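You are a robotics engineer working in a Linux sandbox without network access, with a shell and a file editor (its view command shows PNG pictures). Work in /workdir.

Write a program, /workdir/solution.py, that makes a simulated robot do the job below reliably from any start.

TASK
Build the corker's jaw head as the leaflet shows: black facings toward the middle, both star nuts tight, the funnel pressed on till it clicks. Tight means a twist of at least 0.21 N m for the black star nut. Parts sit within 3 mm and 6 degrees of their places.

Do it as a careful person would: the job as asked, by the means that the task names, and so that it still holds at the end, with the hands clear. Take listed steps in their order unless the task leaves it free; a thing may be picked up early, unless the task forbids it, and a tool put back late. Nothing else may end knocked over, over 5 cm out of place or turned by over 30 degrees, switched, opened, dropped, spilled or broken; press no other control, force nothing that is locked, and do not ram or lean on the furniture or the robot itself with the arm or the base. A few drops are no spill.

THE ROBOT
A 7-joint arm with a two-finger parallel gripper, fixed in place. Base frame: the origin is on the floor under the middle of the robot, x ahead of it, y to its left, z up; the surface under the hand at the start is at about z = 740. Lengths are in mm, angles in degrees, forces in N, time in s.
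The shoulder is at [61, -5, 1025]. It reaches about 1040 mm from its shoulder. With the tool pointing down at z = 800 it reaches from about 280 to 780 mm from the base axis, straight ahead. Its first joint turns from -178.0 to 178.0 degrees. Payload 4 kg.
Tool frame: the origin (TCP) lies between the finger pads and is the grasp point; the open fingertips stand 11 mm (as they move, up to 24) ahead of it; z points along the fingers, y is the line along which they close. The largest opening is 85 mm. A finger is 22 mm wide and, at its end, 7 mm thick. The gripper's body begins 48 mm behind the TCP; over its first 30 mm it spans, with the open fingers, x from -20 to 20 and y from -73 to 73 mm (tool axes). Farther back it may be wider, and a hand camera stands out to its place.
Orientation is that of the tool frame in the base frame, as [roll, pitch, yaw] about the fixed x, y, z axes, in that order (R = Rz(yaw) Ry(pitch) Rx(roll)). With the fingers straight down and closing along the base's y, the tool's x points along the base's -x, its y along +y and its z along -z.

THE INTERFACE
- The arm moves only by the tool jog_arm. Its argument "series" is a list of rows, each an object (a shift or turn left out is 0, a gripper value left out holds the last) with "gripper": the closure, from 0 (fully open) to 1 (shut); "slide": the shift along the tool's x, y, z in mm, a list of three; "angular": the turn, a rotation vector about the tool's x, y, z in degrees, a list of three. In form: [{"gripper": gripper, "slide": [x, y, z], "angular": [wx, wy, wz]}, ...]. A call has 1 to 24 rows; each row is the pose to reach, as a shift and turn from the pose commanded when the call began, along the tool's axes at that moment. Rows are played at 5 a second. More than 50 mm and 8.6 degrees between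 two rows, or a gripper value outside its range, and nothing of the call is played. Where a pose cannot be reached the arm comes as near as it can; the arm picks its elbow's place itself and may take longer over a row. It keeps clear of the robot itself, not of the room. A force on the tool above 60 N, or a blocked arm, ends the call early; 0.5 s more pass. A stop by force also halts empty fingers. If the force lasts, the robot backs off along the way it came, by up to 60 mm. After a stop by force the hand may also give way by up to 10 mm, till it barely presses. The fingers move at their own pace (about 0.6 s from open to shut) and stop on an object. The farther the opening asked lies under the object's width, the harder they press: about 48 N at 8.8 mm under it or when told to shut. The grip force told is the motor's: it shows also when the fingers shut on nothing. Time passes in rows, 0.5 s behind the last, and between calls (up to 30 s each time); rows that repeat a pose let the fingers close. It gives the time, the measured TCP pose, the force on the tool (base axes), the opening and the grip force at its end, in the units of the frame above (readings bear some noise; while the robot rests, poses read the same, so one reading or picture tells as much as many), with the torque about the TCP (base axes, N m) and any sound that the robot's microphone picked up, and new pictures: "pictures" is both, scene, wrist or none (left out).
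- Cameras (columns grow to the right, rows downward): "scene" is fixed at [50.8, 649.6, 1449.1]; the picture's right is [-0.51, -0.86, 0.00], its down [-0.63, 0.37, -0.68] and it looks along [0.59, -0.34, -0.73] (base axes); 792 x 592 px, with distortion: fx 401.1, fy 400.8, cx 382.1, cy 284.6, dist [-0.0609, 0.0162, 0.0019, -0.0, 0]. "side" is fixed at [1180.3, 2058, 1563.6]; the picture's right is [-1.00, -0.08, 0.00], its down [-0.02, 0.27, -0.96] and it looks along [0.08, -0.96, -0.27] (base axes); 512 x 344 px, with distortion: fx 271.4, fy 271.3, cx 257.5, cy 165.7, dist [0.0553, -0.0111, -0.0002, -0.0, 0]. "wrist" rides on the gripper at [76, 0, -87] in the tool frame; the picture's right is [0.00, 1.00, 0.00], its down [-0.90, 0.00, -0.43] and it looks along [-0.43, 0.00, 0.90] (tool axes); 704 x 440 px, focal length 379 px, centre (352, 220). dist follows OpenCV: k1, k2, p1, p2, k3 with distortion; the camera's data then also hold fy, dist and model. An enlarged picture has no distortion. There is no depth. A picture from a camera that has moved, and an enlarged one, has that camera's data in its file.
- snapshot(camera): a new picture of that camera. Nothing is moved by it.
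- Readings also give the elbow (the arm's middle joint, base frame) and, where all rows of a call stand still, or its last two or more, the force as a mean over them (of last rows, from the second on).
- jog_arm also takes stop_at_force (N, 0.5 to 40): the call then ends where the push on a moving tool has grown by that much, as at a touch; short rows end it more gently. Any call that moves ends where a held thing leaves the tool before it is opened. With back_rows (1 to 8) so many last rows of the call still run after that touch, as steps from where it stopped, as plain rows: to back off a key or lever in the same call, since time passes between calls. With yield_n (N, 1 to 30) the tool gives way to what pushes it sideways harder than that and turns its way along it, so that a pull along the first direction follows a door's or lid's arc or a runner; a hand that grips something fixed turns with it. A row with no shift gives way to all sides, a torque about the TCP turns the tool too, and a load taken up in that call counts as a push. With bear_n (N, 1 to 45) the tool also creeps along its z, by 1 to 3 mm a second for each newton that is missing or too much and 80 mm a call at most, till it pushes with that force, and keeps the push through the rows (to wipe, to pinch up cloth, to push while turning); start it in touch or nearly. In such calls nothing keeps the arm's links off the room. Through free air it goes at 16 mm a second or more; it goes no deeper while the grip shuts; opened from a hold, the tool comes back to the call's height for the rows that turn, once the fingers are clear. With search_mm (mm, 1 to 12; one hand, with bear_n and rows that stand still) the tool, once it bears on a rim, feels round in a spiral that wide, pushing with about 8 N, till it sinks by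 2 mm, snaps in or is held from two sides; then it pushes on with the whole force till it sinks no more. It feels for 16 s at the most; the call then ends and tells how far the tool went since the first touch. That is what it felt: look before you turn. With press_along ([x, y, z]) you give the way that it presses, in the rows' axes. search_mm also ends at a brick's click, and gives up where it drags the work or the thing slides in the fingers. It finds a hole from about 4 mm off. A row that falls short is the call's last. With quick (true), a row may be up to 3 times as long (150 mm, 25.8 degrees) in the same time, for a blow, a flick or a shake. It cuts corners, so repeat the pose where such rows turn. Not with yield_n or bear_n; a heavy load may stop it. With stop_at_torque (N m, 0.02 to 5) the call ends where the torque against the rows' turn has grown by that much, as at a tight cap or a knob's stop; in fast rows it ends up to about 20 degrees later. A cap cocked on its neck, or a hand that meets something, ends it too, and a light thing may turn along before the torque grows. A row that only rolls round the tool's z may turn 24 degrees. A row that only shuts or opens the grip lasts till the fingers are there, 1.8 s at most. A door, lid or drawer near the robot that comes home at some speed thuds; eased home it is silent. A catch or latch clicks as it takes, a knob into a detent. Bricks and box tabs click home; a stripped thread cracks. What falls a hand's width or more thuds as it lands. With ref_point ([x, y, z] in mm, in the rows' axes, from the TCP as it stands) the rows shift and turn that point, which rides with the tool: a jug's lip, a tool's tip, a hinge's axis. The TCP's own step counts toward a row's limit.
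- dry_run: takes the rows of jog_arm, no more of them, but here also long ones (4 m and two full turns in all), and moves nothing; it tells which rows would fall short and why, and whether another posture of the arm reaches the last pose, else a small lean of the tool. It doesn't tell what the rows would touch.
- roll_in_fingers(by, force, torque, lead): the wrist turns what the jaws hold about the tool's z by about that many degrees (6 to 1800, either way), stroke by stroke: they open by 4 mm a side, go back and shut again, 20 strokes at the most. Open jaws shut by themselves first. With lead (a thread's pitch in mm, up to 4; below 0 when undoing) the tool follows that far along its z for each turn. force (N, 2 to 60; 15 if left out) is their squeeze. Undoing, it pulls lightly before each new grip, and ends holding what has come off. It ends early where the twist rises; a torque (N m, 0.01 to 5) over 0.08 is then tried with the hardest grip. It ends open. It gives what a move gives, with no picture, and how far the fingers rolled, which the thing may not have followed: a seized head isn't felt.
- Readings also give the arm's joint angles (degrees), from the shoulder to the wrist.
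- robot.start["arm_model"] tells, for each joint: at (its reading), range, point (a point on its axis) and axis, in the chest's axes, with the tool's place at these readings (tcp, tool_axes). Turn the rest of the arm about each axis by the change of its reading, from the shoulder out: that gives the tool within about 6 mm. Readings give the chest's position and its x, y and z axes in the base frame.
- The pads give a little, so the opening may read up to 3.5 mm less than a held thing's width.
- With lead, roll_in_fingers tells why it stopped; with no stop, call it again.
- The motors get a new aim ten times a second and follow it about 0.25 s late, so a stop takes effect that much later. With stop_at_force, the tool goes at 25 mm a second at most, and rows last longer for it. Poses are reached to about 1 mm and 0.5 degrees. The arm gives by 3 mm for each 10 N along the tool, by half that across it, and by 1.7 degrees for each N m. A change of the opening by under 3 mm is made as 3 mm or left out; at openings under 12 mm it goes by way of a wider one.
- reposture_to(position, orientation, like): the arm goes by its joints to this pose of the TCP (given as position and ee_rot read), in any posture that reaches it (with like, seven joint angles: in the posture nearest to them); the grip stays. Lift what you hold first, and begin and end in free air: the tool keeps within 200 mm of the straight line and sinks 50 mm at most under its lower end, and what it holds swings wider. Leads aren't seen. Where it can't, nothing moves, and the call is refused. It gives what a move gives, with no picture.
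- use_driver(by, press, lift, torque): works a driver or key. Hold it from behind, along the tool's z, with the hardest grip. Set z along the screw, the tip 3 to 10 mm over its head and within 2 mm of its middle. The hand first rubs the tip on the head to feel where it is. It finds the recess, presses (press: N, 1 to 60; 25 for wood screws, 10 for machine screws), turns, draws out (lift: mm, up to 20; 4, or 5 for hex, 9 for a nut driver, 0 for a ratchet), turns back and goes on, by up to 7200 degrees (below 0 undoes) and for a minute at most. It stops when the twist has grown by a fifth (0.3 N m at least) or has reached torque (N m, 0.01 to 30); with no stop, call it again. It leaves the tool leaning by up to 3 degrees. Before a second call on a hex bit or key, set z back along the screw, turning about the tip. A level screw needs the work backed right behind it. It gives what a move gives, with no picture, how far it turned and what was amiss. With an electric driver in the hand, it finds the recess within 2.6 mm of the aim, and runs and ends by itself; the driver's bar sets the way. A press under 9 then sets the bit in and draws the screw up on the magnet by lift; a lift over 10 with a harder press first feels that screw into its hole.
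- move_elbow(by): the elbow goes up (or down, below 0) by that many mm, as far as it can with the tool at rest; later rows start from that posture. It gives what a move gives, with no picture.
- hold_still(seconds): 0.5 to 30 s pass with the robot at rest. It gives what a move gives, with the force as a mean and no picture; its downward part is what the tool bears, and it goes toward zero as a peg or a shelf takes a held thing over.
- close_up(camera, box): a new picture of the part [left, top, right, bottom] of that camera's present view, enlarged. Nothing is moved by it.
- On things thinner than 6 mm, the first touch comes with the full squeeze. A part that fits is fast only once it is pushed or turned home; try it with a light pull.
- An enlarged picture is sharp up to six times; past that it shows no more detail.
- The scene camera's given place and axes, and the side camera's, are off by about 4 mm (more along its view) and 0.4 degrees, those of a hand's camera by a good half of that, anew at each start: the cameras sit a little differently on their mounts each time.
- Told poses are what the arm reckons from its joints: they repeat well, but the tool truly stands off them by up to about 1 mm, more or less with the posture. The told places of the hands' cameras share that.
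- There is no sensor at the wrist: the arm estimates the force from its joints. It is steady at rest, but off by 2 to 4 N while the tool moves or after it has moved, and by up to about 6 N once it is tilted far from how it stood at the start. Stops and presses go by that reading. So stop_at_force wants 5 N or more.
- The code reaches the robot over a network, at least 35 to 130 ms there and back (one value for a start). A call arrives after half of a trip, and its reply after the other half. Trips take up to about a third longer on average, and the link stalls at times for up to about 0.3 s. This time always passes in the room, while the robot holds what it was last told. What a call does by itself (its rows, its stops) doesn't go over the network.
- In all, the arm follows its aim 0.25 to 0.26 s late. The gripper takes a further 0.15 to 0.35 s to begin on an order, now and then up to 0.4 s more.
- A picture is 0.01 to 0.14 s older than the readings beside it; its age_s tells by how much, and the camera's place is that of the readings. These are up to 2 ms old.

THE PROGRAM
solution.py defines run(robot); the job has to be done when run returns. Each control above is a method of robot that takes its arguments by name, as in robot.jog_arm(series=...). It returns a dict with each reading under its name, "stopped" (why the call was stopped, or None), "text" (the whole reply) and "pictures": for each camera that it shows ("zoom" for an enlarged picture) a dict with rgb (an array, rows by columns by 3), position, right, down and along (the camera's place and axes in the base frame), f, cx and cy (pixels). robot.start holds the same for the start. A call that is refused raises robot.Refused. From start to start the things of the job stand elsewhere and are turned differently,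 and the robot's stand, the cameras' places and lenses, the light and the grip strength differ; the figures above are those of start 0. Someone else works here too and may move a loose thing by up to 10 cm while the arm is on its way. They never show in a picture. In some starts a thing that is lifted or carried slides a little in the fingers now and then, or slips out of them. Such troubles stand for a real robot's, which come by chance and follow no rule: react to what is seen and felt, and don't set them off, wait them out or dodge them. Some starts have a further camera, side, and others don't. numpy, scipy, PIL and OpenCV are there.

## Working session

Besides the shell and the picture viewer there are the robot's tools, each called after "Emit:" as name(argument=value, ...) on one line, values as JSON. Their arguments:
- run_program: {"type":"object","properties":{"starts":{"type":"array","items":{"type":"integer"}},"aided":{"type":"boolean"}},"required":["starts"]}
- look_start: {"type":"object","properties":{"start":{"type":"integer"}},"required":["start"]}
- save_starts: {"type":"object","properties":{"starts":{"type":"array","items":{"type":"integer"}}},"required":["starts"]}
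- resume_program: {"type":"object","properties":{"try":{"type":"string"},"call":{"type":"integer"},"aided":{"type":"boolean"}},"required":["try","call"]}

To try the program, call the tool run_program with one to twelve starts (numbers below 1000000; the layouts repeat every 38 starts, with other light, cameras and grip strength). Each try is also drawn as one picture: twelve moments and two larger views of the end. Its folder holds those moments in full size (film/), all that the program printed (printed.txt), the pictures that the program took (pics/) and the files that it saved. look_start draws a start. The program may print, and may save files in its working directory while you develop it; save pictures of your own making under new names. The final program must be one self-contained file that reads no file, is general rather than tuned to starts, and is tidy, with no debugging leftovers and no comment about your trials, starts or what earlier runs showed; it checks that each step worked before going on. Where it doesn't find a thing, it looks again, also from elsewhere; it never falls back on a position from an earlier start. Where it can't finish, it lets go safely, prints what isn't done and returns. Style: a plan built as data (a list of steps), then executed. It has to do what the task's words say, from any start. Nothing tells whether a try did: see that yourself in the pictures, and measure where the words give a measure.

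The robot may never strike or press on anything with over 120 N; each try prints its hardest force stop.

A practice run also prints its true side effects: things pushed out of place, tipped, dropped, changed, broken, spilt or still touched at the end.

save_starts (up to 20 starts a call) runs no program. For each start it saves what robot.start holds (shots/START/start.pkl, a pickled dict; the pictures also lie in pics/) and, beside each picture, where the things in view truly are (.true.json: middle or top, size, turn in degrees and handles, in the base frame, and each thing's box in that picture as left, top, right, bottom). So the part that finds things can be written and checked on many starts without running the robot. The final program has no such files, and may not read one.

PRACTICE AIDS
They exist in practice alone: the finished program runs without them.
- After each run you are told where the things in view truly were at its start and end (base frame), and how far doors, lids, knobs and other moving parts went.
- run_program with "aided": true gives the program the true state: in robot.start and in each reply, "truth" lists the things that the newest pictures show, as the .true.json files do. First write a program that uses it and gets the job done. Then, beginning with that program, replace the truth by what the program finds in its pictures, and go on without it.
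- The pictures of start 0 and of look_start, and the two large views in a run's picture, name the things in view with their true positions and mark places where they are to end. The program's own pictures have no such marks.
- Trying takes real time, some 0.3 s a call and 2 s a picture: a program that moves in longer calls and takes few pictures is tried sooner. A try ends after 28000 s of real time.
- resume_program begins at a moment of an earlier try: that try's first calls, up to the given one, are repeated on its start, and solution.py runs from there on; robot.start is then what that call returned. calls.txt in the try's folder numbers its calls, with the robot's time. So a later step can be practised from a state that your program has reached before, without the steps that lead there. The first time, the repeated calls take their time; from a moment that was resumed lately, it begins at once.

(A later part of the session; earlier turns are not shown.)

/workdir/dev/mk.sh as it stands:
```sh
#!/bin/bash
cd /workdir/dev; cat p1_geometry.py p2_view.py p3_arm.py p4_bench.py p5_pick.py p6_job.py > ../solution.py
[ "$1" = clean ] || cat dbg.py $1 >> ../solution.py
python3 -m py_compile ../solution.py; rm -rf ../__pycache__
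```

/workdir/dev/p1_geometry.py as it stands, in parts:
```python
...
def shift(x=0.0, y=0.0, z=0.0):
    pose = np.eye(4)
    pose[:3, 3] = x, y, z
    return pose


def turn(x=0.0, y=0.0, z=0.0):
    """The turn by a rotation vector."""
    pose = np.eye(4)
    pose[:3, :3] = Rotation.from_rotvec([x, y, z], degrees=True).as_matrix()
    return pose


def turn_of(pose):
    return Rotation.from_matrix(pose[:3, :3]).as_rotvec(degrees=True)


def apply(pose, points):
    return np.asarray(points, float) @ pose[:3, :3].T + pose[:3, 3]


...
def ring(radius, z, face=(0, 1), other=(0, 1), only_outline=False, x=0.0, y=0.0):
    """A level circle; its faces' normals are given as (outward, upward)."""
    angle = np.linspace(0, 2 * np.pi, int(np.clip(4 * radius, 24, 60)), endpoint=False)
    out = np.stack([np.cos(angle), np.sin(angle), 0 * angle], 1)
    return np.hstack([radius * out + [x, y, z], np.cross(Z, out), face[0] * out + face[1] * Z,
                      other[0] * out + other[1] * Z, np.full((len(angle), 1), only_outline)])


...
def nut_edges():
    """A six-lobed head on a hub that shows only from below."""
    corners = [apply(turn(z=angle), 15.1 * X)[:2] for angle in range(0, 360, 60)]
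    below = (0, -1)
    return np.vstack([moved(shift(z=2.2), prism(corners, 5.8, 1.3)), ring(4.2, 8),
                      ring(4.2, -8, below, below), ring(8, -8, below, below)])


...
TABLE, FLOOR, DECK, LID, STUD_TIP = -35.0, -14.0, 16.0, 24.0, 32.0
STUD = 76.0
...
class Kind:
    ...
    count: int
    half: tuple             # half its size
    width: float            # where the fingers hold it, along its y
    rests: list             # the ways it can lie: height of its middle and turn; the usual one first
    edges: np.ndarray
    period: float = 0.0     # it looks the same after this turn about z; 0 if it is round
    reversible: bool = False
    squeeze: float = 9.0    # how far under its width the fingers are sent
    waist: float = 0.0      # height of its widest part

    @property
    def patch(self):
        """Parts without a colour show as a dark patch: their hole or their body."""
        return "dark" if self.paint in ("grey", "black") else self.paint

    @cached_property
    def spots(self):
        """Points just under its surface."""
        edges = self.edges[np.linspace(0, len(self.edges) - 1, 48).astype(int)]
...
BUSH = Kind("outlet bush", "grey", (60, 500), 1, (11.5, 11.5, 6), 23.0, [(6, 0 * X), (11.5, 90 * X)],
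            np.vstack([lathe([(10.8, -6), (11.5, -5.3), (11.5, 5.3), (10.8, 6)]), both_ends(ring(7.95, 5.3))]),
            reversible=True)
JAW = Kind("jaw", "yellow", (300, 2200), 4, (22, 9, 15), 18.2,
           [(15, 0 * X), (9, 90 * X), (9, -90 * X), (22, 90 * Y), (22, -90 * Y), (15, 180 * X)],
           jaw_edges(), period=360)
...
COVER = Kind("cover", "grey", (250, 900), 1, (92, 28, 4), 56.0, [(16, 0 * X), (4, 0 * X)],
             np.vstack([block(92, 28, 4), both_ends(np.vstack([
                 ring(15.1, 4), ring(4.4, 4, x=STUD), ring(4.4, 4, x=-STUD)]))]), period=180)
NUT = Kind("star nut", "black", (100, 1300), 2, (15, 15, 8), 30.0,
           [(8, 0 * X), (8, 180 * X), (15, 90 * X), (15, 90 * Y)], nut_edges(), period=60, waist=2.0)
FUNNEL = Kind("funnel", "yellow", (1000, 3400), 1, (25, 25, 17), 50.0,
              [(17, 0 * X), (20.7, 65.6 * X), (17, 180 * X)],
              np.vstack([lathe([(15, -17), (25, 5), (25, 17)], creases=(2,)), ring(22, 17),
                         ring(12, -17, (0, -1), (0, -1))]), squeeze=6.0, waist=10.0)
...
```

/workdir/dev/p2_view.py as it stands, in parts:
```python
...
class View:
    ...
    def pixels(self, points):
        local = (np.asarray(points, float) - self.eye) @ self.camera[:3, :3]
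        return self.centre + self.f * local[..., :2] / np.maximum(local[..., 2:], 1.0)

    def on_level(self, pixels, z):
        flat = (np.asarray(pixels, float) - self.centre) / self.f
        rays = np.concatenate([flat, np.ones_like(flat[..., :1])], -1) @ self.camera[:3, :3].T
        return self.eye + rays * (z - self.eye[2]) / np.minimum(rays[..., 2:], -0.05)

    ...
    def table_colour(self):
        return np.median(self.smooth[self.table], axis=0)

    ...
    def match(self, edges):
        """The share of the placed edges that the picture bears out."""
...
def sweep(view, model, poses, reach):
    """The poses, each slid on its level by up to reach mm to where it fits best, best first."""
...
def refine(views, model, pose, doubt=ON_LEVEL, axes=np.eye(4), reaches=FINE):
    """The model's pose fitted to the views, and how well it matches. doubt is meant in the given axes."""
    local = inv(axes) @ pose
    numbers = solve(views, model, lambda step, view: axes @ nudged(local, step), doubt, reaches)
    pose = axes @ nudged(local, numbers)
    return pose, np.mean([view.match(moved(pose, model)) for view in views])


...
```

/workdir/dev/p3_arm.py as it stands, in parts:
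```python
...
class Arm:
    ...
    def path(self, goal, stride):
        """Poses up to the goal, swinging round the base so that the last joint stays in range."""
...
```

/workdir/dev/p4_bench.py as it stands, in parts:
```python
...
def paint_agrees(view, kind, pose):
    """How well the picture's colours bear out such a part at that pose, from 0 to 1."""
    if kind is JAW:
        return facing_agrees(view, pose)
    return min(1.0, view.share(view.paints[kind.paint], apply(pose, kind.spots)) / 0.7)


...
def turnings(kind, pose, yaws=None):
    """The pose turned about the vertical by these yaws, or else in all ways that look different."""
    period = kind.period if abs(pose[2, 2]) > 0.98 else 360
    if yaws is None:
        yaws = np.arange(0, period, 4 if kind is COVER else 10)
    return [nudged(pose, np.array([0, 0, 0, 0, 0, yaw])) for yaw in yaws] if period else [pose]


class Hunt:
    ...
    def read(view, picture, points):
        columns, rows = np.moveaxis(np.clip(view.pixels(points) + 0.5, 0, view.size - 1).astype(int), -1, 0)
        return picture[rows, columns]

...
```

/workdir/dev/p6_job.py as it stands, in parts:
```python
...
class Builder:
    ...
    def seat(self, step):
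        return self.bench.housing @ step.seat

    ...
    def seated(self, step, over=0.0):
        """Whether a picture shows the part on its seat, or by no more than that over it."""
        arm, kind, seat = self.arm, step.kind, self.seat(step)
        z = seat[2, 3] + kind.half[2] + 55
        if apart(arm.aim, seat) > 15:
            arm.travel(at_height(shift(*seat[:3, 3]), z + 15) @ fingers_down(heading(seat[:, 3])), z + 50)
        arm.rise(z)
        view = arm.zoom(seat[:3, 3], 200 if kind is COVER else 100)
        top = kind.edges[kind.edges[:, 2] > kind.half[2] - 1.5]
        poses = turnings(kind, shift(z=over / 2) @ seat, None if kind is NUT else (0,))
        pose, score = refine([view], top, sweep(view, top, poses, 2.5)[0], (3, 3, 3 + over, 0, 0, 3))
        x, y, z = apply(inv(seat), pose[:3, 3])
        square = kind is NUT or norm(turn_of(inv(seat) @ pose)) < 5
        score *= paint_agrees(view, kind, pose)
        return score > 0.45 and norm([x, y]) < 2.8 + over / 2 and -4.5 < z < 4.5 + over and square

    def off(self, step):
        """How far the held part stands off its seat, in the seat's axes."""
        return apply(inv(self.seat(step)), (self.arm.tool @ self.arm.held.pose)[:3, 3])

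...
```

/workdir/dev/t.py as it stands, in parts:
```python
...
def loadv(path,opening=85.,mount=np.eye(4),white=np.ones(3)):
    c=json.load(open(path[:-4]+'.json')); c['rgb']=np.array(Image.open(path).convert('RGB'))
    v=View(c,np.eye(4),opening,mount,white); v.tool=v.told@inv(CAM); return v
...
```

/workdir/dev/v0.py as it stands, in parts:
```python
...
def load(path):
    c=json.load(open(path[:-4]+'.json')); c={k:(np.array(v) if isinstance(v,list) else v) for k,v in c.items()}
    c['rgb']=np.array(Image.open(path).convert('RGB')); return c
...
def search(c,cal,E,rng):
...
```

```bash
cd /workdir && ls runs | tail -30 && cat > /tmp/neg.py <<'E'
exec(open('/workdir/dev/t.py').read())
import re
for d in sorted(glob.glob('/workdir/runs/021_*')):
    run=os.path.basename(d); log=open(d+'/log.txt').read()
    m=re.search(r'calibrate \[([^\]]*)\] \[([^\]]*)\] \[([^\]]*)\]',log)
    h=np.array(m.group(1).split(),float); H=shift(*h[:3])@turn(z=h[3])
    mount=shift(*np.array(m.group(2).split(),float))@turn(*np.array(m.group(3).split(),float))
    V=json.load(open(d+'/views.json')); 
    pics=sorted((p for p in glob.glob(d+'/pics/*.png') if not p.split('/')[-1].startswith('000')),key=lambda p:int(p.split('/')[-1].split('_')[0]))
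    out=[]
    zs=[(v,p) for v,p in zip(V,pics) if v['name']=='zoom'][:6]
    for v,p in zs:
        view=loadv(p,v['opening'],mount,np.array(v['white'])); view.tool=np.array(v['tool'])
        kind=BUSH; seat=H@shift(z=FLOOR-6)
        top = kind.edges[kind.edges[:, 2] > kind.half[2] - 1.5]
        r=[]
        for over in (0,8):
            poses=[shift(z=over/2)@seat]
            pose, score = refine([view], top, sweep(view, top, poses, 2.5)[0], (3, 3, 3 + over, 0, 0, 3))
            r.append(round(score*paint_agrees(view,kind,pose),2))
        out.append(r)
    print(run,out)
    print('   pos', [l for l in log.split('\n') if l.startswith('  ref')][1][:90])
E
python3 /tmp/neg.py
```

```text
009_start2
009_start3
010_start0
011_start0
012_start0
013_start0
014_start0
015_start0
016_start0
017_start0
018_start0
019_start0
020_start1
020_start2
020_start3
020_start4
020_start5
020_start6
021_start10
021_start11
021_start12
021_start13
021_start14
021_start2
021_start4
021_start5
021_start6
021_start7
021_start8
021_start9Traceback (most recent call last):
  File "/tmp/neg.py", line 13, in <module>
    view=loadv(p,v['opening'],mount,np.array(v['white'])); view.tool=np.array(v['tool'])
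                                             ~^^^^^^^^^
KeyError: 'white'
```

```bash
cd /workdir && sed -i "s/np.array(v\['white'\]))/np.ones(3)); view.white=view.table_colour()/" /tmp/neg.py && python3 /tmp/neg.py 2>&1 | cut -c1-200
```

```text
021_start10 [[np.float32(0.58), np.float32(0.59)], [np.float32(0.59), np.float32(0.55)], [np.float32(0.51), np.float32(0.56)], [np.float32(0.45), np.float32(0.56)], [np.float32(0.55), np.float32(0.53)
   pos   ref v76 [-1.75  0.25 -2.93] [ 0.  0. -0.] 0.95
021_start11 [[np.float32(0.44), np.float32(0.48)], [np.float32(0.51), np.float32(0.51)], [np.float32(0.46), np.float32(0.54)], [np.float32(0.67), np.float32(0.55)], [np.float64(0.42), np.float64(0.45)
   pos   ref v101 [-1.23  0.1  -2.55] [0. 0. 0.] 0.93
021_start12 [[np.float32(0.53), np.float64(0.54)], [np.float32(0.6), np.float32(0.59)], [np.float32(0.53), np.float32(0.51)], [np.float32(0.53), np.float32(0.55)], [np.float32(0.57), np.float32(0.55)]
   pos   ref v126 [-2.17 -0.54 -3.91] [ 0.  0. -0.] 1.0
021_start13 [[np.float32(0.48), np.float32(0.48)], [np.float32(0.49), np.float32(0.51)], [np.float32(0.51), np.float32(0.53)], [np.float32(0.52), np.float32(0.54)], [np.float32(0.5), np.float32(0.55)]
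   pos   ref v78 [-2.55 -0.41 -3.65] [ 0.  0. -0.] 0.98
021_start14 [[np.float32(0.5), np.float32(0.53)], [np.float32(0.5), np.float32(0.55)], [np.float32(0.55), np.float32(0.58)], [np.float32(0.5), np.float32(0.54)], [np.float32(0.62), np.float32(0.59)], 
   pos   ref v88 [-1.67 -0.06 -2.56] [0. 0. 0.] 0.93
021_start2 [[np.float32(0.62), np.float32(0.63)], [np.float32(0.56), np.float32(0.6)], [np.float32(0.55), np.float32(0.62)], [np.float32(0.56), np.float32(0.63)], [np.float32(0.54), np.float32(0.54)],
   pos   ref v93 [-1.92 -0.21 -3.07] [ 0.  0. -0.] 0.95
021_start4 [[np.float32(0.59), np.float32(0.61)], [np.float32(0.6), np.float32(0.65)], [np.float32(0.5), np.float32(0.54)], [np.float32(0.27), np.float32(0.52)], [np.float32(0.52), np.float32(0.54)], 
   pos   ref v74 [-1.55  0.03 -2.6 ] [0. 0. 0.] 0.98
021_start5 [[np.float32(0.53), np.float32(0.53)], [np.float32(0.5), np.float32(0.54)], [np.float32(0.56), np.float32(0.55)], [np.float32(0.61), np.float32(0.53)], [np.float32(0.5), np.float32(0.54)], 
   pos   ref v98 [-2.15 -0.03 -3.06] [0. 0. 0.] 0.98
021_start6 [[np.float32(0.62), np.float32(0.57)], [np.float32(0.5), np.float32(0.51)], [np.float32(0.46), np.float32(0.54)], [np.float32(0.52), np.float32(0.51)], [np.float32(0.54), np.float32(0.52)],
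   pos   ref v132 [-2.56  0.48 -3.79] [0. 0. 0.] 0.98
021_start7 [[np.float32(0.57), np.float32(0.57)], [np.float32(0.55), np.float32(0.58)], [np.float32(0.54), np.float32(0.51)], [np.float32(0.5), np.float32(0.48)], [np.float32(0.54), np.float32(0.52)],
   pos   ref v75 [-2.32 -0.16 -3.24] [ 0.  0. -0.] 0.91
021_start8 [[np.float32(0.48), np.float32(0.54)], [np.float32(0.51), np.float32(0.53)], [np.float32(0.5), np.float32(0.55)], [np.float32(0.54), np.float32(0.58)], [np.float32(0.51), np.float32(0.5)], 
   pos   ref v89 [-2.35 -0.26 -2.74] [ 0.  0. -0.] 0.95
021_start9 [[np.float32(0.6), np.float32(0.56)], [np.float32(0.52), np.float32(0.52)], [np.float32(0.64), np.float32(0.53)], [np.float32(0.57), np.float32(0.59)], [np.float32(0.45), np.float32(0.51)],
   pos   ref v74 [-1.74  0.19 -2.74] [ 0.  0. -0.] 0.95
```

```bash
cd /workdir && cat > /tmp/pos.py <<'E'
import re,glob,collections,numpy as np
D=collections.defaultdict(list)
for d in sorted(glob.glob('/workdir/runs/021_*')):
    L=open(d+'/log.txt').read().split('\n'); step=None
    for i,l in enumerate(L):
        if l.startswith('STEP'): step=l.split()[1]
        if l.startswith('  seated') and L[i-1].startswith('  ref'):
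            m=re.match(r'  ref v(\d+) \[([^\]]*)\] \[([^\]]*)\] (\S+)',L[i-1])
            D[step].append([*map(float,m.group(2).split()),float(m.group(3).split()[2]),float(m.group(4))])
np.set_printoptions(precision=2,suppress=True)
for k,v in D.items():
    v=np.array(v); print(k,len(v),'min',v.min(0),'max',v.max(0),'scores',np.sort(v[:,4])[:5])
E
python3 /tmp/pos.py
cat > /tmp/neg2.py <<'E'
exec(open('/workdir/dev/t.py').read())
import re
for d in sorted(glob.glob('/workdir/runs/021_*'))[:12]:
    run=os.path.basename(d); log=open(d+'/log.txt').read()
    m=re.search(r'calibrate \[([^\]]*)\] \[([^\]]*)\] \[([^\]]*)\]',log)
    h=np.array(m.group(1).split(),float); H=shift(*h[:3])@turn(z=h[3])
    mount=shift(*np.array(m.group(2).split(),float))@turn(*np.array(m.group(3).split(),float))
    V=json.load(open(d+'/views.json')); 
    pics=sorted((p for p in glob.glob(d+'/pics/*.png') if not p.split('/')[-1].startswith('000')),key=lambda p:int(p.split('/')[-1].split('_')[0]))
    L=log.split('\n')
    def seatedview(name):
        on=False
        for i,l in enumerate(L):
            if l.startswith('STEP'): on=name in l
            if on and l.startswith('  seated True'): return int(re.match(r'  ref v(\d+)',L[i-1]).group(1))
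    def load(n):
        v,p=[(v,p) for v,p in zip(V,pics) if v['n']==n][0]
        view=loadv(p,v['opening'],mount); view.tool=np.array(v['tool']); return view
    white=loadv(pics[1]).table_colour()
    def sc(view,kind,seat):
        view.white=white
        top = kind.edges[kind.edges[:, 2] > kind.half[2] - 1.5]; r=[]
        for over in (0,8):
            poses = turnings(kind, shift(z=over / 2) @ seat, None if kind is NUT else (0,))
            s=sweep(view, top, poses, 2.5)
            if not s: r.append(-1); continue
            pose, score = refine([view], top, s[0], (3, 3, 3 + over, 0, 0, 3))
            r.append(round(float(score*paint_agrees(view,kind,pose)),2))
        return r
    n=seatedview('cover'); out=[]
    if n:
        v=load(n); out+=['cover+',sc(v,COVER,H@shift(z=20)@turn(z=90)),'nut-',sc(v,NUT,H@shift(0,STUD,32)),sc(v,NUT,H@shift(0,-STUD,32)),'fun-',sc(v,FUNNEL,H@shift(z=34))]
    v=load([v for v in V if v['name']=='zoom'][2]['n']); out+=['cover-',sc(v,COVER,H@shift(z=20)@turn(z=90))]
    print(run[4:],*out)
E
python3 /tmp/neg2.py
```

```text
outlet 12 min [-2.56 -0.54 -3.91 -0.    0.91] max [-1.23  0.48 -2.55 -0.    1.  ] scores [0.91 0.93 0.93 0.95 0.95]
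jaw 48 min [-2.19 -1.52 -1.55 -0.91  0.92] max [0.86 2.04 2.76 1.13 1.  ] scores [0.92 0.94 0.94 0.94 0.95]
spring 48 min [-0.28 -0.63  0.    0.    0.82] max [1.02 0.9  1.75 0.   1.  ] scores [0.82 0.94 1.   1.   1.  ]
cover 22 min [-0.16 -0.92  0.05 -0.13  0.48] max [0.7  0.28 1.47 0.33 0.83] scores [0.48 0.55 0.55 0.56 0.56]
star 20 min [-0.19 -0.62 -0.2  -1.62  1.  ] max [0.8  0.16 1.48 2.85 1.  ] scores [1. 1. 1. 1. 1.]
funnel 10 min [-0.48 -0.39 -0.69 -0.07  0.88] max [0.13 0.34 0.26 0.   1.  ] scores [0.88 0.9  0.92 0.98 0.98]
start10 cover+ [0.7, 0.72] nut- [0.3, 0.2] [0.39, 0.37] fun- [0.0, 0.0] cover- [0.15, 0.17]
start11 cover+ [0.8, 0.81] nut- [0.09, 0.0] [0.42, 0.42] fun- [0.0, 0.0] cover- [0.15, 0.1]
start12 cover+ [0.64, 0.64] nut- [0.13, 0.2] [0.16, 0.16] fun- [0.0, 0.0] cover- [0.16, 0.14]
start13 cover- [0.13, 0.1]
start14 cover+ [0.83, 0.81] nut- [0.13, 0.13] [0.37, 0.35] fun- [0.0, 0.0] cover- [0.13, 0.13]
start2 cover- [0.15, 0.16]
start4 cover+ [0.6, 0.61] nut- [0.07, 0.02] [0.42, 0.46] fun- [0.0, 0.0] cover- [0.13, 0.16]
start5 cover+ [0.63, 0.65] nut- [0.13, 0.13] [0.41, 0.42] fun- [0.0, 0.0] cover- [0.14, 0.14]
start6 cover+ [0.66, 0.68] nut- [0.13, 0.09] [0.33, 0.4] fun- [0.0, 0.0] cover- [0.12, 0.14]
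start7 cover+ [0.79, 0.8] nut- [0.05, 0.0] [0.35, 0.38] fun- [0.0, 0.0] cover- [0.1, 0.16]
start8 cover+ [0.82, 0.84] nut- [0.07, 0.07] [0.31, 0.34] fun- [0.0, 0.0] cover- [0.15, 0.1]
start9 cover+ [0.75, 0.68] nut- [0.11, 0.11] [0.35, 0.43] fun- [0.0, 0.0] cover- [0.13, 0.14]
```

```bash
cd /workdir && python3 - <<'E'
import re
p='dev/p1_geometry.py'; s=open(p).read()
s=s.replace('''    waist: float = 0.0      # height of its widest part
''','''    waist: float = 0.0      # height of its widest part
    proof: float = 0.5      # the least match that tells it from its empty seat
''')
s=s.replace('''            reversible=True)
JAW''','''            reversible=True, proof=0.78)
JAW''')
s=s.replace("ring(4.4, 4, x=-STUD)]))]), period=180)","ring(4.4, 4, x=-STUD)]))]), period=180, proof=0.35)")
s=s.replace("nut_edges(), period=60, waist=2.0)","nut_edges(),\n           period=60, waist=2.0, proof=0.7)")
open(p,'w').write(s)
p='dev/p6_job.py'; s=open(p).read()
old=s[s.index("        x, y, z = apply(inv(seat), pose[:3, 3])\n"):s.index("    def off(self, step):")]
new='''        rise, middle = pose[2, 3] - seat[2, 3], apply(pose, kind.half[2] * Z)
        place = view.on_level(view.pixels(middle), middle[2] - rise + np.clip(rise, 0, over))
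        square = kind is NUT or norm(turn_of(inv(seat) @ pose)) < 5
        near = norm(place[:2] - seat[:2, 3]) < 2.8 + over / 4 and -6.5 < rise < 5.5 + over
        return near and square and score * paint_agrees(view, kind, pose) > kind.proof

'''
s=s.replace(old,new)
open(p,'w').write(s)
E
dev/mk.sh && echo ok
```

```text
ok
```

Emit:
run_program(starts=[2,13,0,1,3,15,16,17,18,19,44,50], aided=true)

```text
start 2: the program ran to its end; ended at 914 s after 454 calls; force stops 0; side effects: none; picture: runs/022_start2/film.png
truly, at the start (base frame, mm): outlet bush middle [699.0, 350.0, 746.0], turned 33.0 degrees; brass corker jaw middle [570.0, 305.0, 755.0], turned 159.0 degrees; red jaw spring middle [809.0, 54.0, 754.0], turned 147.0 degrees; brass corker jaw middle [634.0, 224.0, 755.0], turned 171.0 degrees; red jaw spring middle [715.0, -62.0, 754.0], turned -60.0 degrees; brass corker jaw middle [734.0, 58.0, 755.0], turned -120.0 degrees; red jaw spring middle [681.0, -259.0, 754.0], turned -80.0 degrees; brass corker jaw middle [768.0, 180.0, 755.0], turned 124.0 degrees; red jaw spring middle [751.0, -306.0, 754.0], turned -169.0 degrees; jaw cover middle [591.0, -175.0, 756.0], turned -108.0 degrees; black star nut middle [746.0, -13.0, 748.0], turned -155.0 degrees; black star nut middle [695.0, -160.0, 748.0], turned -52.0 degrees; cork guide funnel middle [477.0, 362.0, 757.0], turned 25.0 degrees; jaw housing middle [620.0, 50.0, 776.0], turned -90.0 degrees
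truly, at the end (base frame, mm): outlet bush middle [621.0, 50.0, 755.0], turned 12.0 degrees; brass corker jaw middle [642.0, 59.0, 776.0], turned -91.0 degrees; red jaw spring middle [580.0, 41.0, 775.0], turned 148.0 degrees; brass corker jaw middle [611.0, 73.0, 776.0], turned -1.0 degrees; red jaw spring middle [659.0, 59.0, 775.0], turned -55.0 degrees; brass corker jaw middle [598.0, 41.0, 776.0], turned 89.0 degrees; brass corker jaw middle [628.0, 28.0, 776.0], turned 180.0 degrees; jaw cover middle [620.0, 51.0, 795.0], turned 90.0 degrees; black star nut middle [619.0, -26.0, 807.0], turned 21.0 degrees; black star nut middle [621.0, 126.0, 807.0], turned 141.0 degrees; cork guide funnel middle [620.0, 51.0, 810.0], turned -12.0 degrees; jaw housing middle [620.0, 50.0, 776.0], turned -91.0 degrees; plate rest middle [591.0, -175.0, 746.0], turned -108.0 degrees

start 13: the program ran to its end; ended at 1593 s after 1165 calls; force stops 0; side effects: none; picture: runs/022_start13/film.png
truly, at the start (base frame, mm): outlet bush middle [621.0, 272.0, 746.0], turned 85.0 degrees; brass corker jaw middle [501.0, 317.0, 755.0], turned -76.0 degrees; red jaw spring middle [525.0, -48.0, 754.0], turned -8.0 degrees; brass corker jaw middle [703.0, 429.0, 755.0], turned -98.0 degrees; red jaw spring middle [703.0, -45.0, 754.0], turned 52.0 degrees; brass corker jaw middle [691.0, 38.0, 755.0], turned -176.0 degrees; red jaw spring middle [487.0, -102.0, 754.0], turned -144.0 degrees; brass corker jaw middle [693.0, 219.0, 755.0], turned 150.0 degrees; red jaw spring middle [421.0, 208.0, 754.0], turned 9.0 degrees; jaw cover middle [605.0, -128.0, 756.0], turned -75.0 degrees; black star nut middle [569.0, -308.0, 748.0], turned 105.0 degrees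; black star nut middle [449.0, -221.0, 748.0], turned -151.0 degrees; cork guide funnel middle [654.0, 332.0, 757.0], turned -173.0 degrees; jaw housing middle [570.0, 100.0, 776.0], turned -90.0 degrees; plate rest middle [605.0, -128.0, 746.0], turned -75.0 degrees
truly, at the end (base frame, mm): outlet bush middle [571.0, 100.0, 755.0], turned 45.0 degrees; brass corker jaw middle [593.0, 109.0, 776.0], turned -90.0 degrees; red jaw spring middle [530.0, 91.0, 775.0], turned 29.0 degrees; brass corker jaw middle [579.0, 78.0, 776.0], turned 180.0 degrees; red jaw spring middle [580.0, 60.0, 775.0], turned 154.0 degrees; brass corker jaw middle [561.0, 122.0, 776.0], turned 0.0 degrees; red jaw spring middle [562.0, 140.0, 775.0], turned 146.0 degrees; brass corker jaw middle [548.0, 91.0, 776.0], turned 90.0 degrees; red jaw spring middle [610.0, 108.0, 775.0], turned -3.0 degrees; jaw cover middle [605.0, -128.0, 756.0], turned -75.0 degrees; black star nut middle [569.0, -308.0, 748.0], turned 105.0 degrees; black star nut middle [449.0, -221.0, 748.0], turned -151.0 degrees; cork guide funnel middle [654.0, 332.0, 757.0], turned -173.0 degrees; jaw housing middle [570.0, 100.0, 776.0], turned -90.0 degrees; plate rest middle [605.0, -128.0, 746.0], turned -75.0 degrees; leaflet middle [875.0, 131.0, 873.0], turned -80.0 degrees
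181 the jaw slipped out of the fingers
225 the jaw is not well gripped
332 the jaw slipped out of the fingers
543 no cover was found that can be taken
645 no cover was found that can be taken
752 no cover was found that can be taken
851 no cover was found that can be taken
959 no cover was found that can be taken
1062 no cover was found that can be taken
1163 no cover was found that can be taken
Stopped because no cover was found that can be taken. Not done: cover on the studs, star nut 1 tight, star nut 2 tight, funnel clicked into the cover.

start 0: the program ran to its end; ended at 869 s after 411 calls; force stops 0; side effects: none; picture: runs/022_start0/film.png
truly, at the start (base frame, mm): outlet bush middle [704.0, 241.0, 746.0], turned 126.0 degrees; brass corker jaw middle [503.0, 332.0, 755.0], turned 124.0 degrees; red jaw spring middle [735.0, -326.0, 754.0], turned 149.0 degrees; brass corker jaw middle [395.0, 180.0, 755.0], turned -136.0 degrees; red jaw spring middle [722.0, -198.0, 754.0], turned 32.0 degrees; brass corker jaw middle [433.0, 107.0, 755.0], turned 76.0 degrees; red jaw spring middle [599.0, -175.0, 754.0], turned -77.0 degrees; brass corker jaw middle [684.0, 340.0, 755.0], turned 39.0 degrees; red jaw spring middle [479.0, 39.0, 754.0], turned 42.0 degrees; jaw cover middle [658.0, -251.0, 756.0], turned -90.0 degrees; black star nut middle [420.0, 17.0, 748.0], turned 64.0 degrees; black star nut middle [397.0, -156.0, 748.0], turned -119.0 degrees; cork guide funnel middle [719.0, 97.0, 757.0], turned -28.0 degrees; jaw housing middle [570.0, 0.0, 776.0], turned -90.0 degrees; plate rest middle [658.0, -251.0, 746.0], turned -90.0 degrees; leaflet middle [890.0, 30.0, 873.0], turned -93.0 degrees
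truly, at the end (base frame, mm): outlet bush middle [570.0, 0.0, 755.0], turned 106.0 degrees; brass corker jaw middle [547.0, -10.0, 776.0], turned 90.0 degrees; brass corker jaw middle [592.0, 9.0, 776.0], turned -90.0 degrees; red jaw spring middle [529.0, -9.0, 775.0], turned 50.0 degrees; brass corker jaw middle [560.0, 22.0, 776.0], turned 0.0 degrees; brass corker jaw middle [579.0, -23.0, 776.0], turned 180.0 degrees; red jaw spring middle [609.0, 8.0, 775.0], turned 40.0 degrees; jaw cover middle [569.0, 0.0, 795.0], turned -90.0 degrees; black star nut middle [570.0, 75.0, 807.0], turned -98.0 degrees; black star nut middle [569.0, -77.0, 807.0], turned 79.0 degrees; cork guide funnel middle [569.0, 0.0, 810.0], turned -33.0 degrees; jaw housing middle [569.0, -1.0, 776.0], turned -90.0 degrees; plate rest middle [658.0, -251.0, 746.0], turned -90.0 degrees; leaflet middle [890.0, 30.0, 873.0], turned -93.0 degrees

start 1: the program ran to its end; ended at 915 s after 441 calls; force stops 0; side effects: none; picture: runs/022_start1/film.png
truly, at the start (base frame, mm): outlet bush middle [754.0, 163.0, 746.0], turned -85.0 degrees; brass corker jaw middle [519.0, 180.0, 755.0], turned 106.0 degrees; red jaw spring middle [432.0, 96.0, 754.0], turned 118.0 degrees; brass corker jaw middle [616.0, 285.0, 755.0], turned 34.0 degrees; red jaw spring middle [513.0, -68.0, 754.0], turned 61.0 degrees; brass corker jaw middle [693.0, 292.0, 755.0], turned -58.0 degrees; red jaw spring middle [473.0, 117.0, 754.0], turned 170.0 degrees; brass corker jaw middle [824.0, 240.0, 755.0], turned 44.0 degrees; red jaw spring middle [650.0, -201.0, 754.0], turned 28.0 degrees; jaw cover middle [738.0, -117.0, 756.0], turned -80.0 degrees; black star nut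 middle [563.0, -229.0, 748.0], turned -110.0 degrees; black star nut middle [685.0, -251.0, 748.0], turned 93.0 degrees; cork guide funnel middle [757.0, 59.0, 757.0], turned 152.0 degrees; jaw housing middle [620.0, 100.0, 776.0], turned -90.0 degrees; plate rest middle [738.0, -117.0, 746.0], turned -80.0 degrees
truly, at the end (base frame, mm): outlet bush middle [621.0, 100.0, 755.0], turned -105.0 degrees; brass corker jaw middle [642.0, 109.0, 776.0], turned -90.0 degrees; red jaw spring middle [660.0, 109.0, 775.0], turned 117.0 degrees; brass corker jaw middle [611.0, 123.0, 776.0], turned -1.0 degrees; red jaw spring middle [580.0, 91.0, 775.0], turned 73.0 degrees; brass corker jaw middle [598.0, 91.0, 776.0], turned 89.0 degrees; brass corker jaw middle [630.0, 78.0, 776.0], turned 180.0 degrees; jaw cover middle [620.0, 100.0, 795.0], turned -90.0 degrees; black star nut middle [621.0, 176.0, 807.0], turned 144.0 degrees; black star nut middle [620.0, 24.0, 807.0], turned -38.0 degrees; cork guide funnel middle [620.0, 100.0, 810.0], turned 150.0 degrees; jaw housing middle [620.0, 100.0, 776.0], turned -90.0 degrees; plate rest middle [738.0, -117.0, 746.0], turned -80.0 degrees

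start 3: the program ran to its end; ended at 958 s after 525 calls; force stops 0; side effects: none; picture: runs/022_start3/film.png
truly, at the start (base frame, mm): outlet bush middle [494.0, 157.0, 746.0], turned 128.0 degrees; brass corker jaw middle [594.0, 568.0, 755.0], turned -150.0 degrees; red jaw spring middle [790.0, -24.0, 754.0], turned 102.0 degrees; brass corker jaw middle [417.0, 267.0, 755.0], turned 172.0 degrees; red jaw spring middle [682.0, 23.0, 754.0], turned -109.0 degrees; brass corker jaw middle [820.0, 116.0, 755.0], turned -126.0 degrees; red jaw spring middle [516.0, 276.0, 754.0], turned -119.0 degrees; brass corker jaw middle [821.0, 486.0, 755.0], turned -173.0 degrees; red jaw spring middle [480.0, -68.0, 754.0], turned -35.0 degrees; jaw cover middle [650.0, -106.0, 756.0], turned -57.0 degrees; black star nut middle [729.0, 118.0, 748.0], turned 123.0 degrees; black star nut middle [699.0, -311.0, 748.0], turned -29.0 degrees; cork guide funnel middle [567.0, 451.0, 757.0], turned 45.0 degrees
truly, at the end (base frame, mm): outlet bush middle [620.0, 151.0, 755.0], turned 105.0 degrees; brass corker jaw middle [611.0, 173.0, 776.0], turned 0.0 degrees; brass corker jaw middle [642.0, 159.0, 776.0], turned -91.0 degrees; red jaw spring middle [580.0, 142.0, 775.0], turned 178.0 degrees; brass corker jaw middle [597.0, 141.0, 776.0], turned 90.0 degrees; brass corker jaw middle [629.0, 128.0, 776.0], turned 180.0 degrees; red jaw spring middle [659.0, 159.0, 775.0], turned -19.0 degrees; jaw cover middle [621.0, 151.0, 795.0], turned -91.0 degrees; black star nut middle [621.0, 226.0, 807.0], turned -39.0 degrees; black star nut middle [619.0, 74.0, 807.0], turned -159.0 degrees; cork guide funnel middle [621.0, 151.0, 810.0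], turned -4.0 degrees; jaw housing middle [620.0, 150.0, 776.0], turned -90.0 degrees; plate rest middle [650.0, -106.0, 746.0], turned -57.0 degrees
75 the outlet bush is not well gripped
256 the spring slid in the fingers
275 the spring slid in the fingers

start 15: the program ran to its end; ended at 905 s after 443 calls; force stops 0; side effects: none; picture: runs/022_start15/film.png
truly, at the start (base frame, mm): outlet bush middle [523.0, 149.0, 746.0], turned 101.0 degrees; brass corker jaw middle [482.0, 387.0, 755.0], turned -96.0 degrees; red jaw spring middle [586.0, -72.0, 754.0], turned 66.0 degrees; brass corker jaw middle [764.0, 407.0, 755.0], turned 100.0 degrees; red jaw spring middle [752.0, 11.0, 754.0], turned 158.0 degrees; brass corker jaw middle [477.0, 245.0, 755.0], turned -119.0 degrees; red jaw spring middle [418.0, 9.0, 754.0], turned 59.0 degrees; brass corker jaw middle [664.0, 369.0, 755.0], turned 175.0 degrees; red jaw spring middle [506.0, 85.0, 754.0], turned -175.0 degrees; jaw cover middle [698.0, -264.0, 756.0], turned -72.0 degrees; black star nut middle [434.0, 67.0, 748.0], turned 144.0 degrees; cork guide funnel middle [772.0, 129.0, 757.0], turned -75.0 degrees; jaw housing middle [620.0, 50.0, 776.0], turned -90.0 degrees
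truly, at the end (base frame, mm): outlet bush middle [620.0, 50.0, 755.0], turned 99.0 degrees; brass corker jaw middle [610.0, 73.0, 776.0], turned 0.0 degrees; red jaw spring middle [579.0, 41.0, 775.0], turned -22.0 degrees; brass corker jaw middle [629.0, 28.0, 776.0], turned 180.0 degrees; brass corker jaw middle [642.0, 60.0, 776.0], turned -90.0 degrees; red jaw spring middle [660.0, 59.0, 775.0], turned 57.0 degrees; brass corker jaw middle [597.0, 42.0, 776.0], turned 90.0 degrees; jaw cover middle [620.0, 50.0, 795.0], turned -90.0 degrees; black star nut middle [620.0, 126.0, 807.0], turned -37.0 degrees; black star nut middle [619.0, -26.0, 807.0], turned 143.0 degrees; cork guide funnel middle [620.0, 50.0, 810.0], turned -92.0 degrees; jaw housing middle [620.0, 50.0, 776.0], turned -90.0 degrees; plate rest middle [698.0, -264.0, 746.0], turned -72.0 degrees
153 the jaw is not well gripped

start 16: the program ran to its end; ended at 290 s after 179 calls; force stops 0; side effects: none; picture: runs/022_start16/film.png
truly, at the start (base frame, mm): outlet bush middle [429.0, 301.0, 746.0], turned -73.0 degrees; brass corker jaw middle [672.0, 241.0, 755.0], turned 157.0 degrees; red jaw spring middle [518.0, -109.0, 754.0], turned 175.0 degrees; brass corker jaw middle [573.0, 258.0, 755.0], turned 20.0 degrees; red jaw spring middle [686.0, -391.0, 754.0], turned 134.0 degrees; brass corker jaw middle [768.0, 105.0, 755.0], turned 148.0 degrees; red jaw spring middle [755.0, 165.0, 754.0], turned -125.0 degrees; brass corker jaw middle [474.0, 119.0, 755.0], turned 44.0 degrees; red jaw spring middle [485.0, -255.0, 754.0], turned 140.0 degrees; jaw cover middle [630.0, -192.0, 756.0], turned -69.0 degrees; black star nut middle [758.0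, -43.0, 748.0], turned -94.0 degrees; black star nut middle [750.0, -385.0, 748.0], turned 167.0 degrees; cork guide funnel middle [630.0, 336.0, 757.0], turned -100.0 degrees; jaw housing middle [620.0, 50.0, 776.0], turned -90.0 degrees
truly, at the end (base frame, mm): outlet bush middle [621.0, 49.0, 763.0], turned 51.0 degrees; brass corker jaw middle [672.0, 241.0, 755.0], turned 157.0 degrees; red jaw spring middle [518.0, -109.0, 754.0], turned 175.0 degrees; brass corker jaw middle [573.0, 258.0, 755.0], turned 20.0 degrees; red jaw spring middle [686.0, -391.0, 754.0], turned 134.0 degrees; brass corker jaw middle [768.0, 105.0, 755.0], turned 148.0 degrees; red jaw spring middle [755.0, 165.0, 754.0], turned -125.0 degrees; brass corker jaw middle [474.0, 119.0, 755.0], turned 44.0 degrees; red jaw spring middle [485.0, -255.0, 754.0], turned 140.0 degrees; jaw cover middle [630.0, -192.0, 756.0], turned -69.0 degrees; black star nut middle [758.0, -43.0, 748.0], turned -94.0 degrees; black star nut middle [750.0, -385.0, 748.0], turned 167.0 degrees; cork guide funnel middle [630.0, 336.0, 757.0], turned -100.0 degrees; jaw housing middle [621.0, 50.0, 776.0], turned -90.0 degrees; plate rest middle [630.0, -192.0, 746.0], turned -69.0 degrees
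58 the outlet bush slipped out of the fingers
77 the fingers met something beside the outlet bush
95 the fingers met something beside the outlet bush
116 the fingers met something beside the outlet bush
133 the fingers met something beside the outlet bush
150 the fingers met something beside the outlet bush
175 the outlet bush is not well gripped
Stopped because the outlet bush is not well gripped. Not done: outlet bush pressed into the bore, jaw 1 in the pocket, jaw 2 in the pocket, jaw 3 in the pocket, jaw 4 in the pocket, spring 1 in its slot, spring 2 in its slot, spring 3 in its slot, spring 4 in its slot, cover on the studs, star nut 1 tight, star nut 2 tight, funnel clicked into the cover.

start 17: the program ran to its end; ended at 850 s after 424 calls; force stops 0; side effects: none; picture: runs/022_start17/film.png
truly, at the start (base frame, mm): outlet bush middle [670.0, 23.0, 746.0], turned 129.0 degrees; brass corker jaw middle [502.0, 186.0, 755.0], turned -22.0 degrees; red jaw spring middle [431.0, 106.0, 754.0], turned -60.0 degrees; brass corker jaw middle [463.0, 340.0, 755.0], turned -151.0 degrees; red jaw spring middle [481.0, -393.0, 754.0], turned -35.0 degrees; brass corker jaw middle [711.0, 11.0, 755.0], turned -93.0 degrees; red jaw spring middle [757.0, 95.0, 754.0], turned -175.0 degrees; brass corker jaw middle [617.0, 295.0, 755.0], turned 6.0 degrees; red jaw spring middle [627.0, -385.0, 754.0], turned -83.0 degrees; jaw cover middle [615.0, -233.0, 756.0], turned -71.0 degrees; black star nut middle [731.0, -157.0, 748.0], turned 58.0 degrees; black star nut middle [392.0, -194.0, 748.0], turned -153.0 degrees; cork guide funnel middle [675.0, 240.0, 757.0], turned 4.0 degrees; jaw housing middle [570.0, 50.0, 776.0], turned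 -90.0 degrees; plate rest middle [615.0, -233.0, 746.0], turned -71.0 degrees
truly, at the end (base frame, mm): outlet bush middle [571.0, 50.0, 755.0], turned 137.0 degrees; brass corker jaw middle [592.0, 59.0, 776.0], turned -91.0 degrees; red jaw spring middle [610.0, 58.0, 775.0], turned -63.0 degrees; brass corker jaw middle [561.0, 72.0, 776.0], turned -1.0 degrees; brass corker jaw middle [579.0, 28.0, 776.0], turned 180.0 degrees; brass corker jaw middle [548.0, 41.0, 776.0], turned 89.0 degrees; red jaw spring middle [530.0, 41.0, 775.0], turned -61.0 degrees; jaw cover middle [570.0, 51.0, 795.0], turned -91.0 degrees; black star nut middle [569.0, -26.0, 807.0], turned -99.0 degrees; black star nut middle [571.0, 126.0, 807.0], turned 83.0 degrees; cork guide funnel middle [570.0, 51.0, 810.0], turned -19.0 degrees; jaw housing middle [570.0, 50.0, 776.0], turned -91.0 degrees; plate rest middle [615.0, -233.0, 746.0], turned -71.0 degrees

start 18: the program ran to its end; ended at 1795 s after 1148 calls; force stops 0; side effects: none; picture: runs/022_start18/film.png
truly, at the start (base frame, mm): outlet bush middle [452.0, 116.0, 746.0], turned -40.0 degrees; brass corker jaw middle [613.0, 294.0, 755.0], turned 121.0 degrees; red jaw spring middle [602.0, -59.0, 754.0], turned 68.0 degrees; brass corker jaw middle [496.0, 328.0, 755.0], turned 78.0 degrees; red jaw spring middle [462.0, -114.0, 754.0], turned -127.0 degrees; brass corker jaw middle [422.0, 475.0, 755.0], turned -33.0 degrees; red jaw spring middle [674.0, 265.0, 754.0], turned 35.0 degrees; brass corker jaw middle [386.0, 222.0, 755.0], turned 87.0 degrees; red jaw spring middle [661.0, 115.0, 754.0], turned -28.0 degrees; jaw cover middle [698.0, -135.0, 756.0], turned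 -113.0 degrees; black star nut middle [551.0, -247.0, 748.0], turned -87.0 degrees; black star nut middle [414.0, 22.0, 748.0], turned -157.0 degrees; cork guide funnel middle [640.0, 469.0, 757.0], turned -52.0 degrees; jaw housing middle [570.0, 100.0, 776.0], turned -90.0 degrees
truly, at the end (base frame, mm): outlet bush middle [570.0, 100.0, 755.0], turned -29.0 degrees; brass corker jaw middle [579.0, 78.0, 776.0], turned 180.0 degrees; red jaw spring middle [562.0, 140.0, 775.0], turned -9.0 degrees; brass corker jaw middle [560.0, 122.0, 776.0], turned 0.0 degrees; red jaw spring middle [610.0, 109.0, 775.0], turned -111.0 degrees; brass corker jaw middle [548.0, 91.0, 776.0], turned 90.0 degrees; red jaw spring middle [579.0, 60.0, 775.0], turned 102.0 degrees; brass corker jaw middle [592.0, 109.0, 776.0], turned -90.0 degrees; red jaw spring middle [530.0, 91.0, 775.0], turned -26.0 degrees; jaw cover middle [535.0, -75.0, 763.0], turned 82.0 degrees; black star nut middle [551.0, -247.0, 748.0], turned -87.0 degrees; black star nut middle [414.0, 22.0, 748.0], turned -157.0 degrees; cork guide funnel middle [640.0, 469.0, 757.0], turned -52.0 degrees; jaw housing middle [570.0, 100.0, 776.0], turned -90.0 degrees; plate rest middle [698.0, -135.0, 746.0], turned -113.0 degrees
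54 the outlet bush slipped out of the fingers
67 the outlet bush slipped out of the fingers
109 the jaw slipped out of the fingers
296 the cover slid in the fingers
477 the cover could not be stood up within reach
638 the arm fell short of its goal
651 the cover slid in the fingers
816 the cover could not be stood up within reach
979 the cover could not be stood up within reach
1145 the cover could not be stood up within reach
Stopped because the cover could not be stood up within reach. Not done: cover on the studs, star nut 1 tight, star nut 2 tight, funnel clicked into the cover.

start 19: the program ran to its end; ended at 900 s after 439 calls; force stops 1, the hardest at 60 N; side effects: none; picture: runs/022_start19/film.png
truly, at the start (base frame, mm): outlet bush middle [572.0, 217.0, 746.0], turned -143.0 degrees; brass corker jaw middle [775.0, 263.0, 755.0], turned 174.0 degrees; red jaw spring middle [818.0, -222.0, 754.0], turned 99.0 degrees; brass corker jaw middle [697.0, 198.0, 755.0], turned 48.0 degrees; red jaw spring middle [574.0, -174.0, 754.0], turned 169.0 degrees; brass corker jaw middle [769.0, 126.0, 755.0], turned 120.0 degrees; red jaw spring middle [513.0, -74.0, 754.0], turned -68.0 degrees; brass corker jaw middle [730.0, 374.0, 755.0], turned 61.0 degrees; red jaw spring middle [664.0, -294.0, 754.0], turned 81.0 degrees; jaw cover middle [709.0, -158.0, 756.0], turned -104.0 degrees; black star nut middle [760.0, -17.0, 748.0], turned 36.0 degrees; black star nut middle [587.0, -353.0, 748.0], turned 60.0 degrees; cork guide funnel middle [636.0, 270.0, 757.0], turned 4.0 degrees; jaw housing middle [620.0, 50.0, 776.0], turned -90.0 degrees
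truly, at the end (base frame, mm): outlet bush middle [621.0, 50.0, 755.0], turned -165.0 degrees; brass corker jaw middle [598.0, 41.0, 776.0], turned 89.0 degrees; brass corker jaw middle [642.0, 59.0, 776.0], turned -91.0 degrees; brass corker jaw middle [611.0, 72.0, 776.0], turned 0.0 degrees; red jaw spring middle [660.0, 58.0, 775.0], turned -60.0 degrees; brass corker jaw middle [629.0, 27.0, 776.0], turned 179.0 degrees; red jaw spring middle [580.0, 41.0, 775.0], turned 115.0 degrees; jaw cover middle [620.0, 49.0, 795.0], turned 89.0 degrees; black star nut middle [619.0, -26.0, 807.0], turned -103.0 degrees; black star nut middle [621.0, 126.0, 807.0], turned -42.0 degrees; cork guide funnel middle [620.0, 49.0, 810.0], turned -18.0 degrees; jaw housing middle [620.0, 50.0, 776.0], turned -90.0 degrees; plate rest middle [709.0, -158.0, 746.0], turned -104.0 degrees

start 44: the program ran to its end; ended at 934 s after 474 calls; force stops 0; side effects: none; picture: runs/022_start44/film.png
truly, at the start (base frame, mm): outlet bush middle [354.0, 373.0, 746.0], turned 117.0 degrees; brass corker jaw middle [769.0, 107.0, 755.0], turned 60.0 degrees; red jaw spring middle [577.0, -293.0, 754.0], turned -20.0 degrees; brass corker jaw middle [764.0, 235.0, 755.0], turned -83.0 degrees; red jaw spring middle [606.0, 257.0, 754.0], turned -101.0 degrees; brass corker jaw middle [415.0, 314.0, 755.0], turned 16.0 degrees; red jaw spring middle [762.0, 32.0, 754.0], turned 147.0 degrees; brass corker jaw middle [746.0, 370.0, 755.0], turned 61.0 degrees; red jaw spring middle [509.0, 158.0, 754.0], turned 28.0 degrees; jaw cover middle [640.0, -178.0, 756.0], turned -90.0 degrees; black star nut middle [556.0, -159.0, 748.0], turned 124.0 degrees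; black star nut middle [515.0, -56.0, 748.0], turned 84.0 degrees; cork guide funnel middle [445.0, 162.0, 757.0], turned 81.0 degrees; jaw housing middle [620.0, 100.0, 776.0], turned -90.0 degrees
truly, at the end (base frame, mm): outlet bush middle [621.0, 100.0, 755.0], turned 104.0 degrees; brass corker jaw middle [611.0, 122.0, 776.0], turned -1.0 degrees; brass corker jaw middle [598.0, 91.0, 776.0], turned 90.0 degrees; red jaw spring middle [580.0, 91.0, 775.0], turned -135.0 degrees; brass corker jaw middle [642.0, 109.0, 776.0], turned -91.0 degrees; brass corker jaw middle [629.0, 78.0, 776.0], turned 179.0 degrees; red jaw spring middle [660.0, 108.0, 775.0], turned -11.0 degrees; jaw cover middle [621.0, 100.0, 795.0], turned -91.0 degrees; black star nut middle [619.0, 24.0, 807.0], turned -40.0 degrees; black star nut middle [621.0, 176.0, 807.0], turned -40.0 degrees; cork guide funnel middle [621.0, 100.0, 810.0], turned 62.0 degrees; jaw housing middle [620.0, 100.0, 776.0], turned -90.0 degrees; plate rest middle [640.0, -178.0, 746.0], turned -90.0 degrees
154 the jaw slipped out of the fingers
235 the spring slid in the fingers

start 50: the program ran to its end; ended at 838 s after 415 calls; force stops 0; side effects: none; picture: runs/022_start50/film.png
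truly, at the start (base frame, mm): outlet bush middle [676.0, 29.0, 746.0], turned -135.0 degrees; brass corker jaw middle [595.0, 338.0, 755.0], turned -52.0 degrees; red jaw spring middle [672.0, 107.0, 754.0], turned -145.0 degrees; brass corker jaw middle [762.0, 200.0, 755.0], turned 165.0 degrees; red jaw spring middle [529.0, -360.0, 754.0], turned -160.0 degrees; brass corker jaw middle [702.0, -42.0, 755.0], turned 69.0 degrees; red jaw spring middle [438.0, -276.0, 754.0], turned -29.0 degrees; brass corker jaw middle [544.0, 237.0, 755.0], turned 160.0 degrees; red jaw spring middle [755.0, 47.0, 754.0], turned 147.0 degrees; jaw cover middle [620.0, -281.0, 756.0], turned -73.0 degrees; black star nut middle [460.0, 50.0, 748.0], turned 143.0 degrees; black star nut middle [704.0, -216.0, 748.0], turned -92.0 degrees; cork guide funnel middle [328.0, 170.0, 757.0], turned -24.0 degrees; jaw housing middle [570.0, 0.0, 776.0], turned -90.0 degrees
truly, at the end (base frame, mm): outlet bush middle [571.0, 0.0, 755.0], turned -133.0 degrees; brass corker jaw middle [561.0, 22.0, 776.0], turned -1.0 degrees; red jaw spring middle [530.0, -9.0, 775.0], turned -153.0 degrees; brass corker jaw middle [578.0, -23.0, 776.0], turned 179.0 degrees; brass corker jaw middle [548.0, -9.0, 776.0], turned 89.0 degrees; red jaw spring middle [609.0, 8.0, 775.0], turned 12.0 degrees; brass corker jaw middle [592.0, 9.0, 776.0], turned -91.0 degrees; jaw cover middle [570.0, 0.0, 795.0], turned -91.0 degrees; black star nut middle [571.0, 76.0, 807.0], turned -39.0 degrees; black star nut middle [569.0, -76.0, 807.0], turned 139.0 degrees; cork guide funnel middle [570.0, 0.0, 810.0], turned -54.0 degrees; jaw housing middle [570.0, 0.0, 776.0], turned -91.0 degrees; plate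 rest middle [620.0, -281.0, 746.0], turned -73.0 degrees
```

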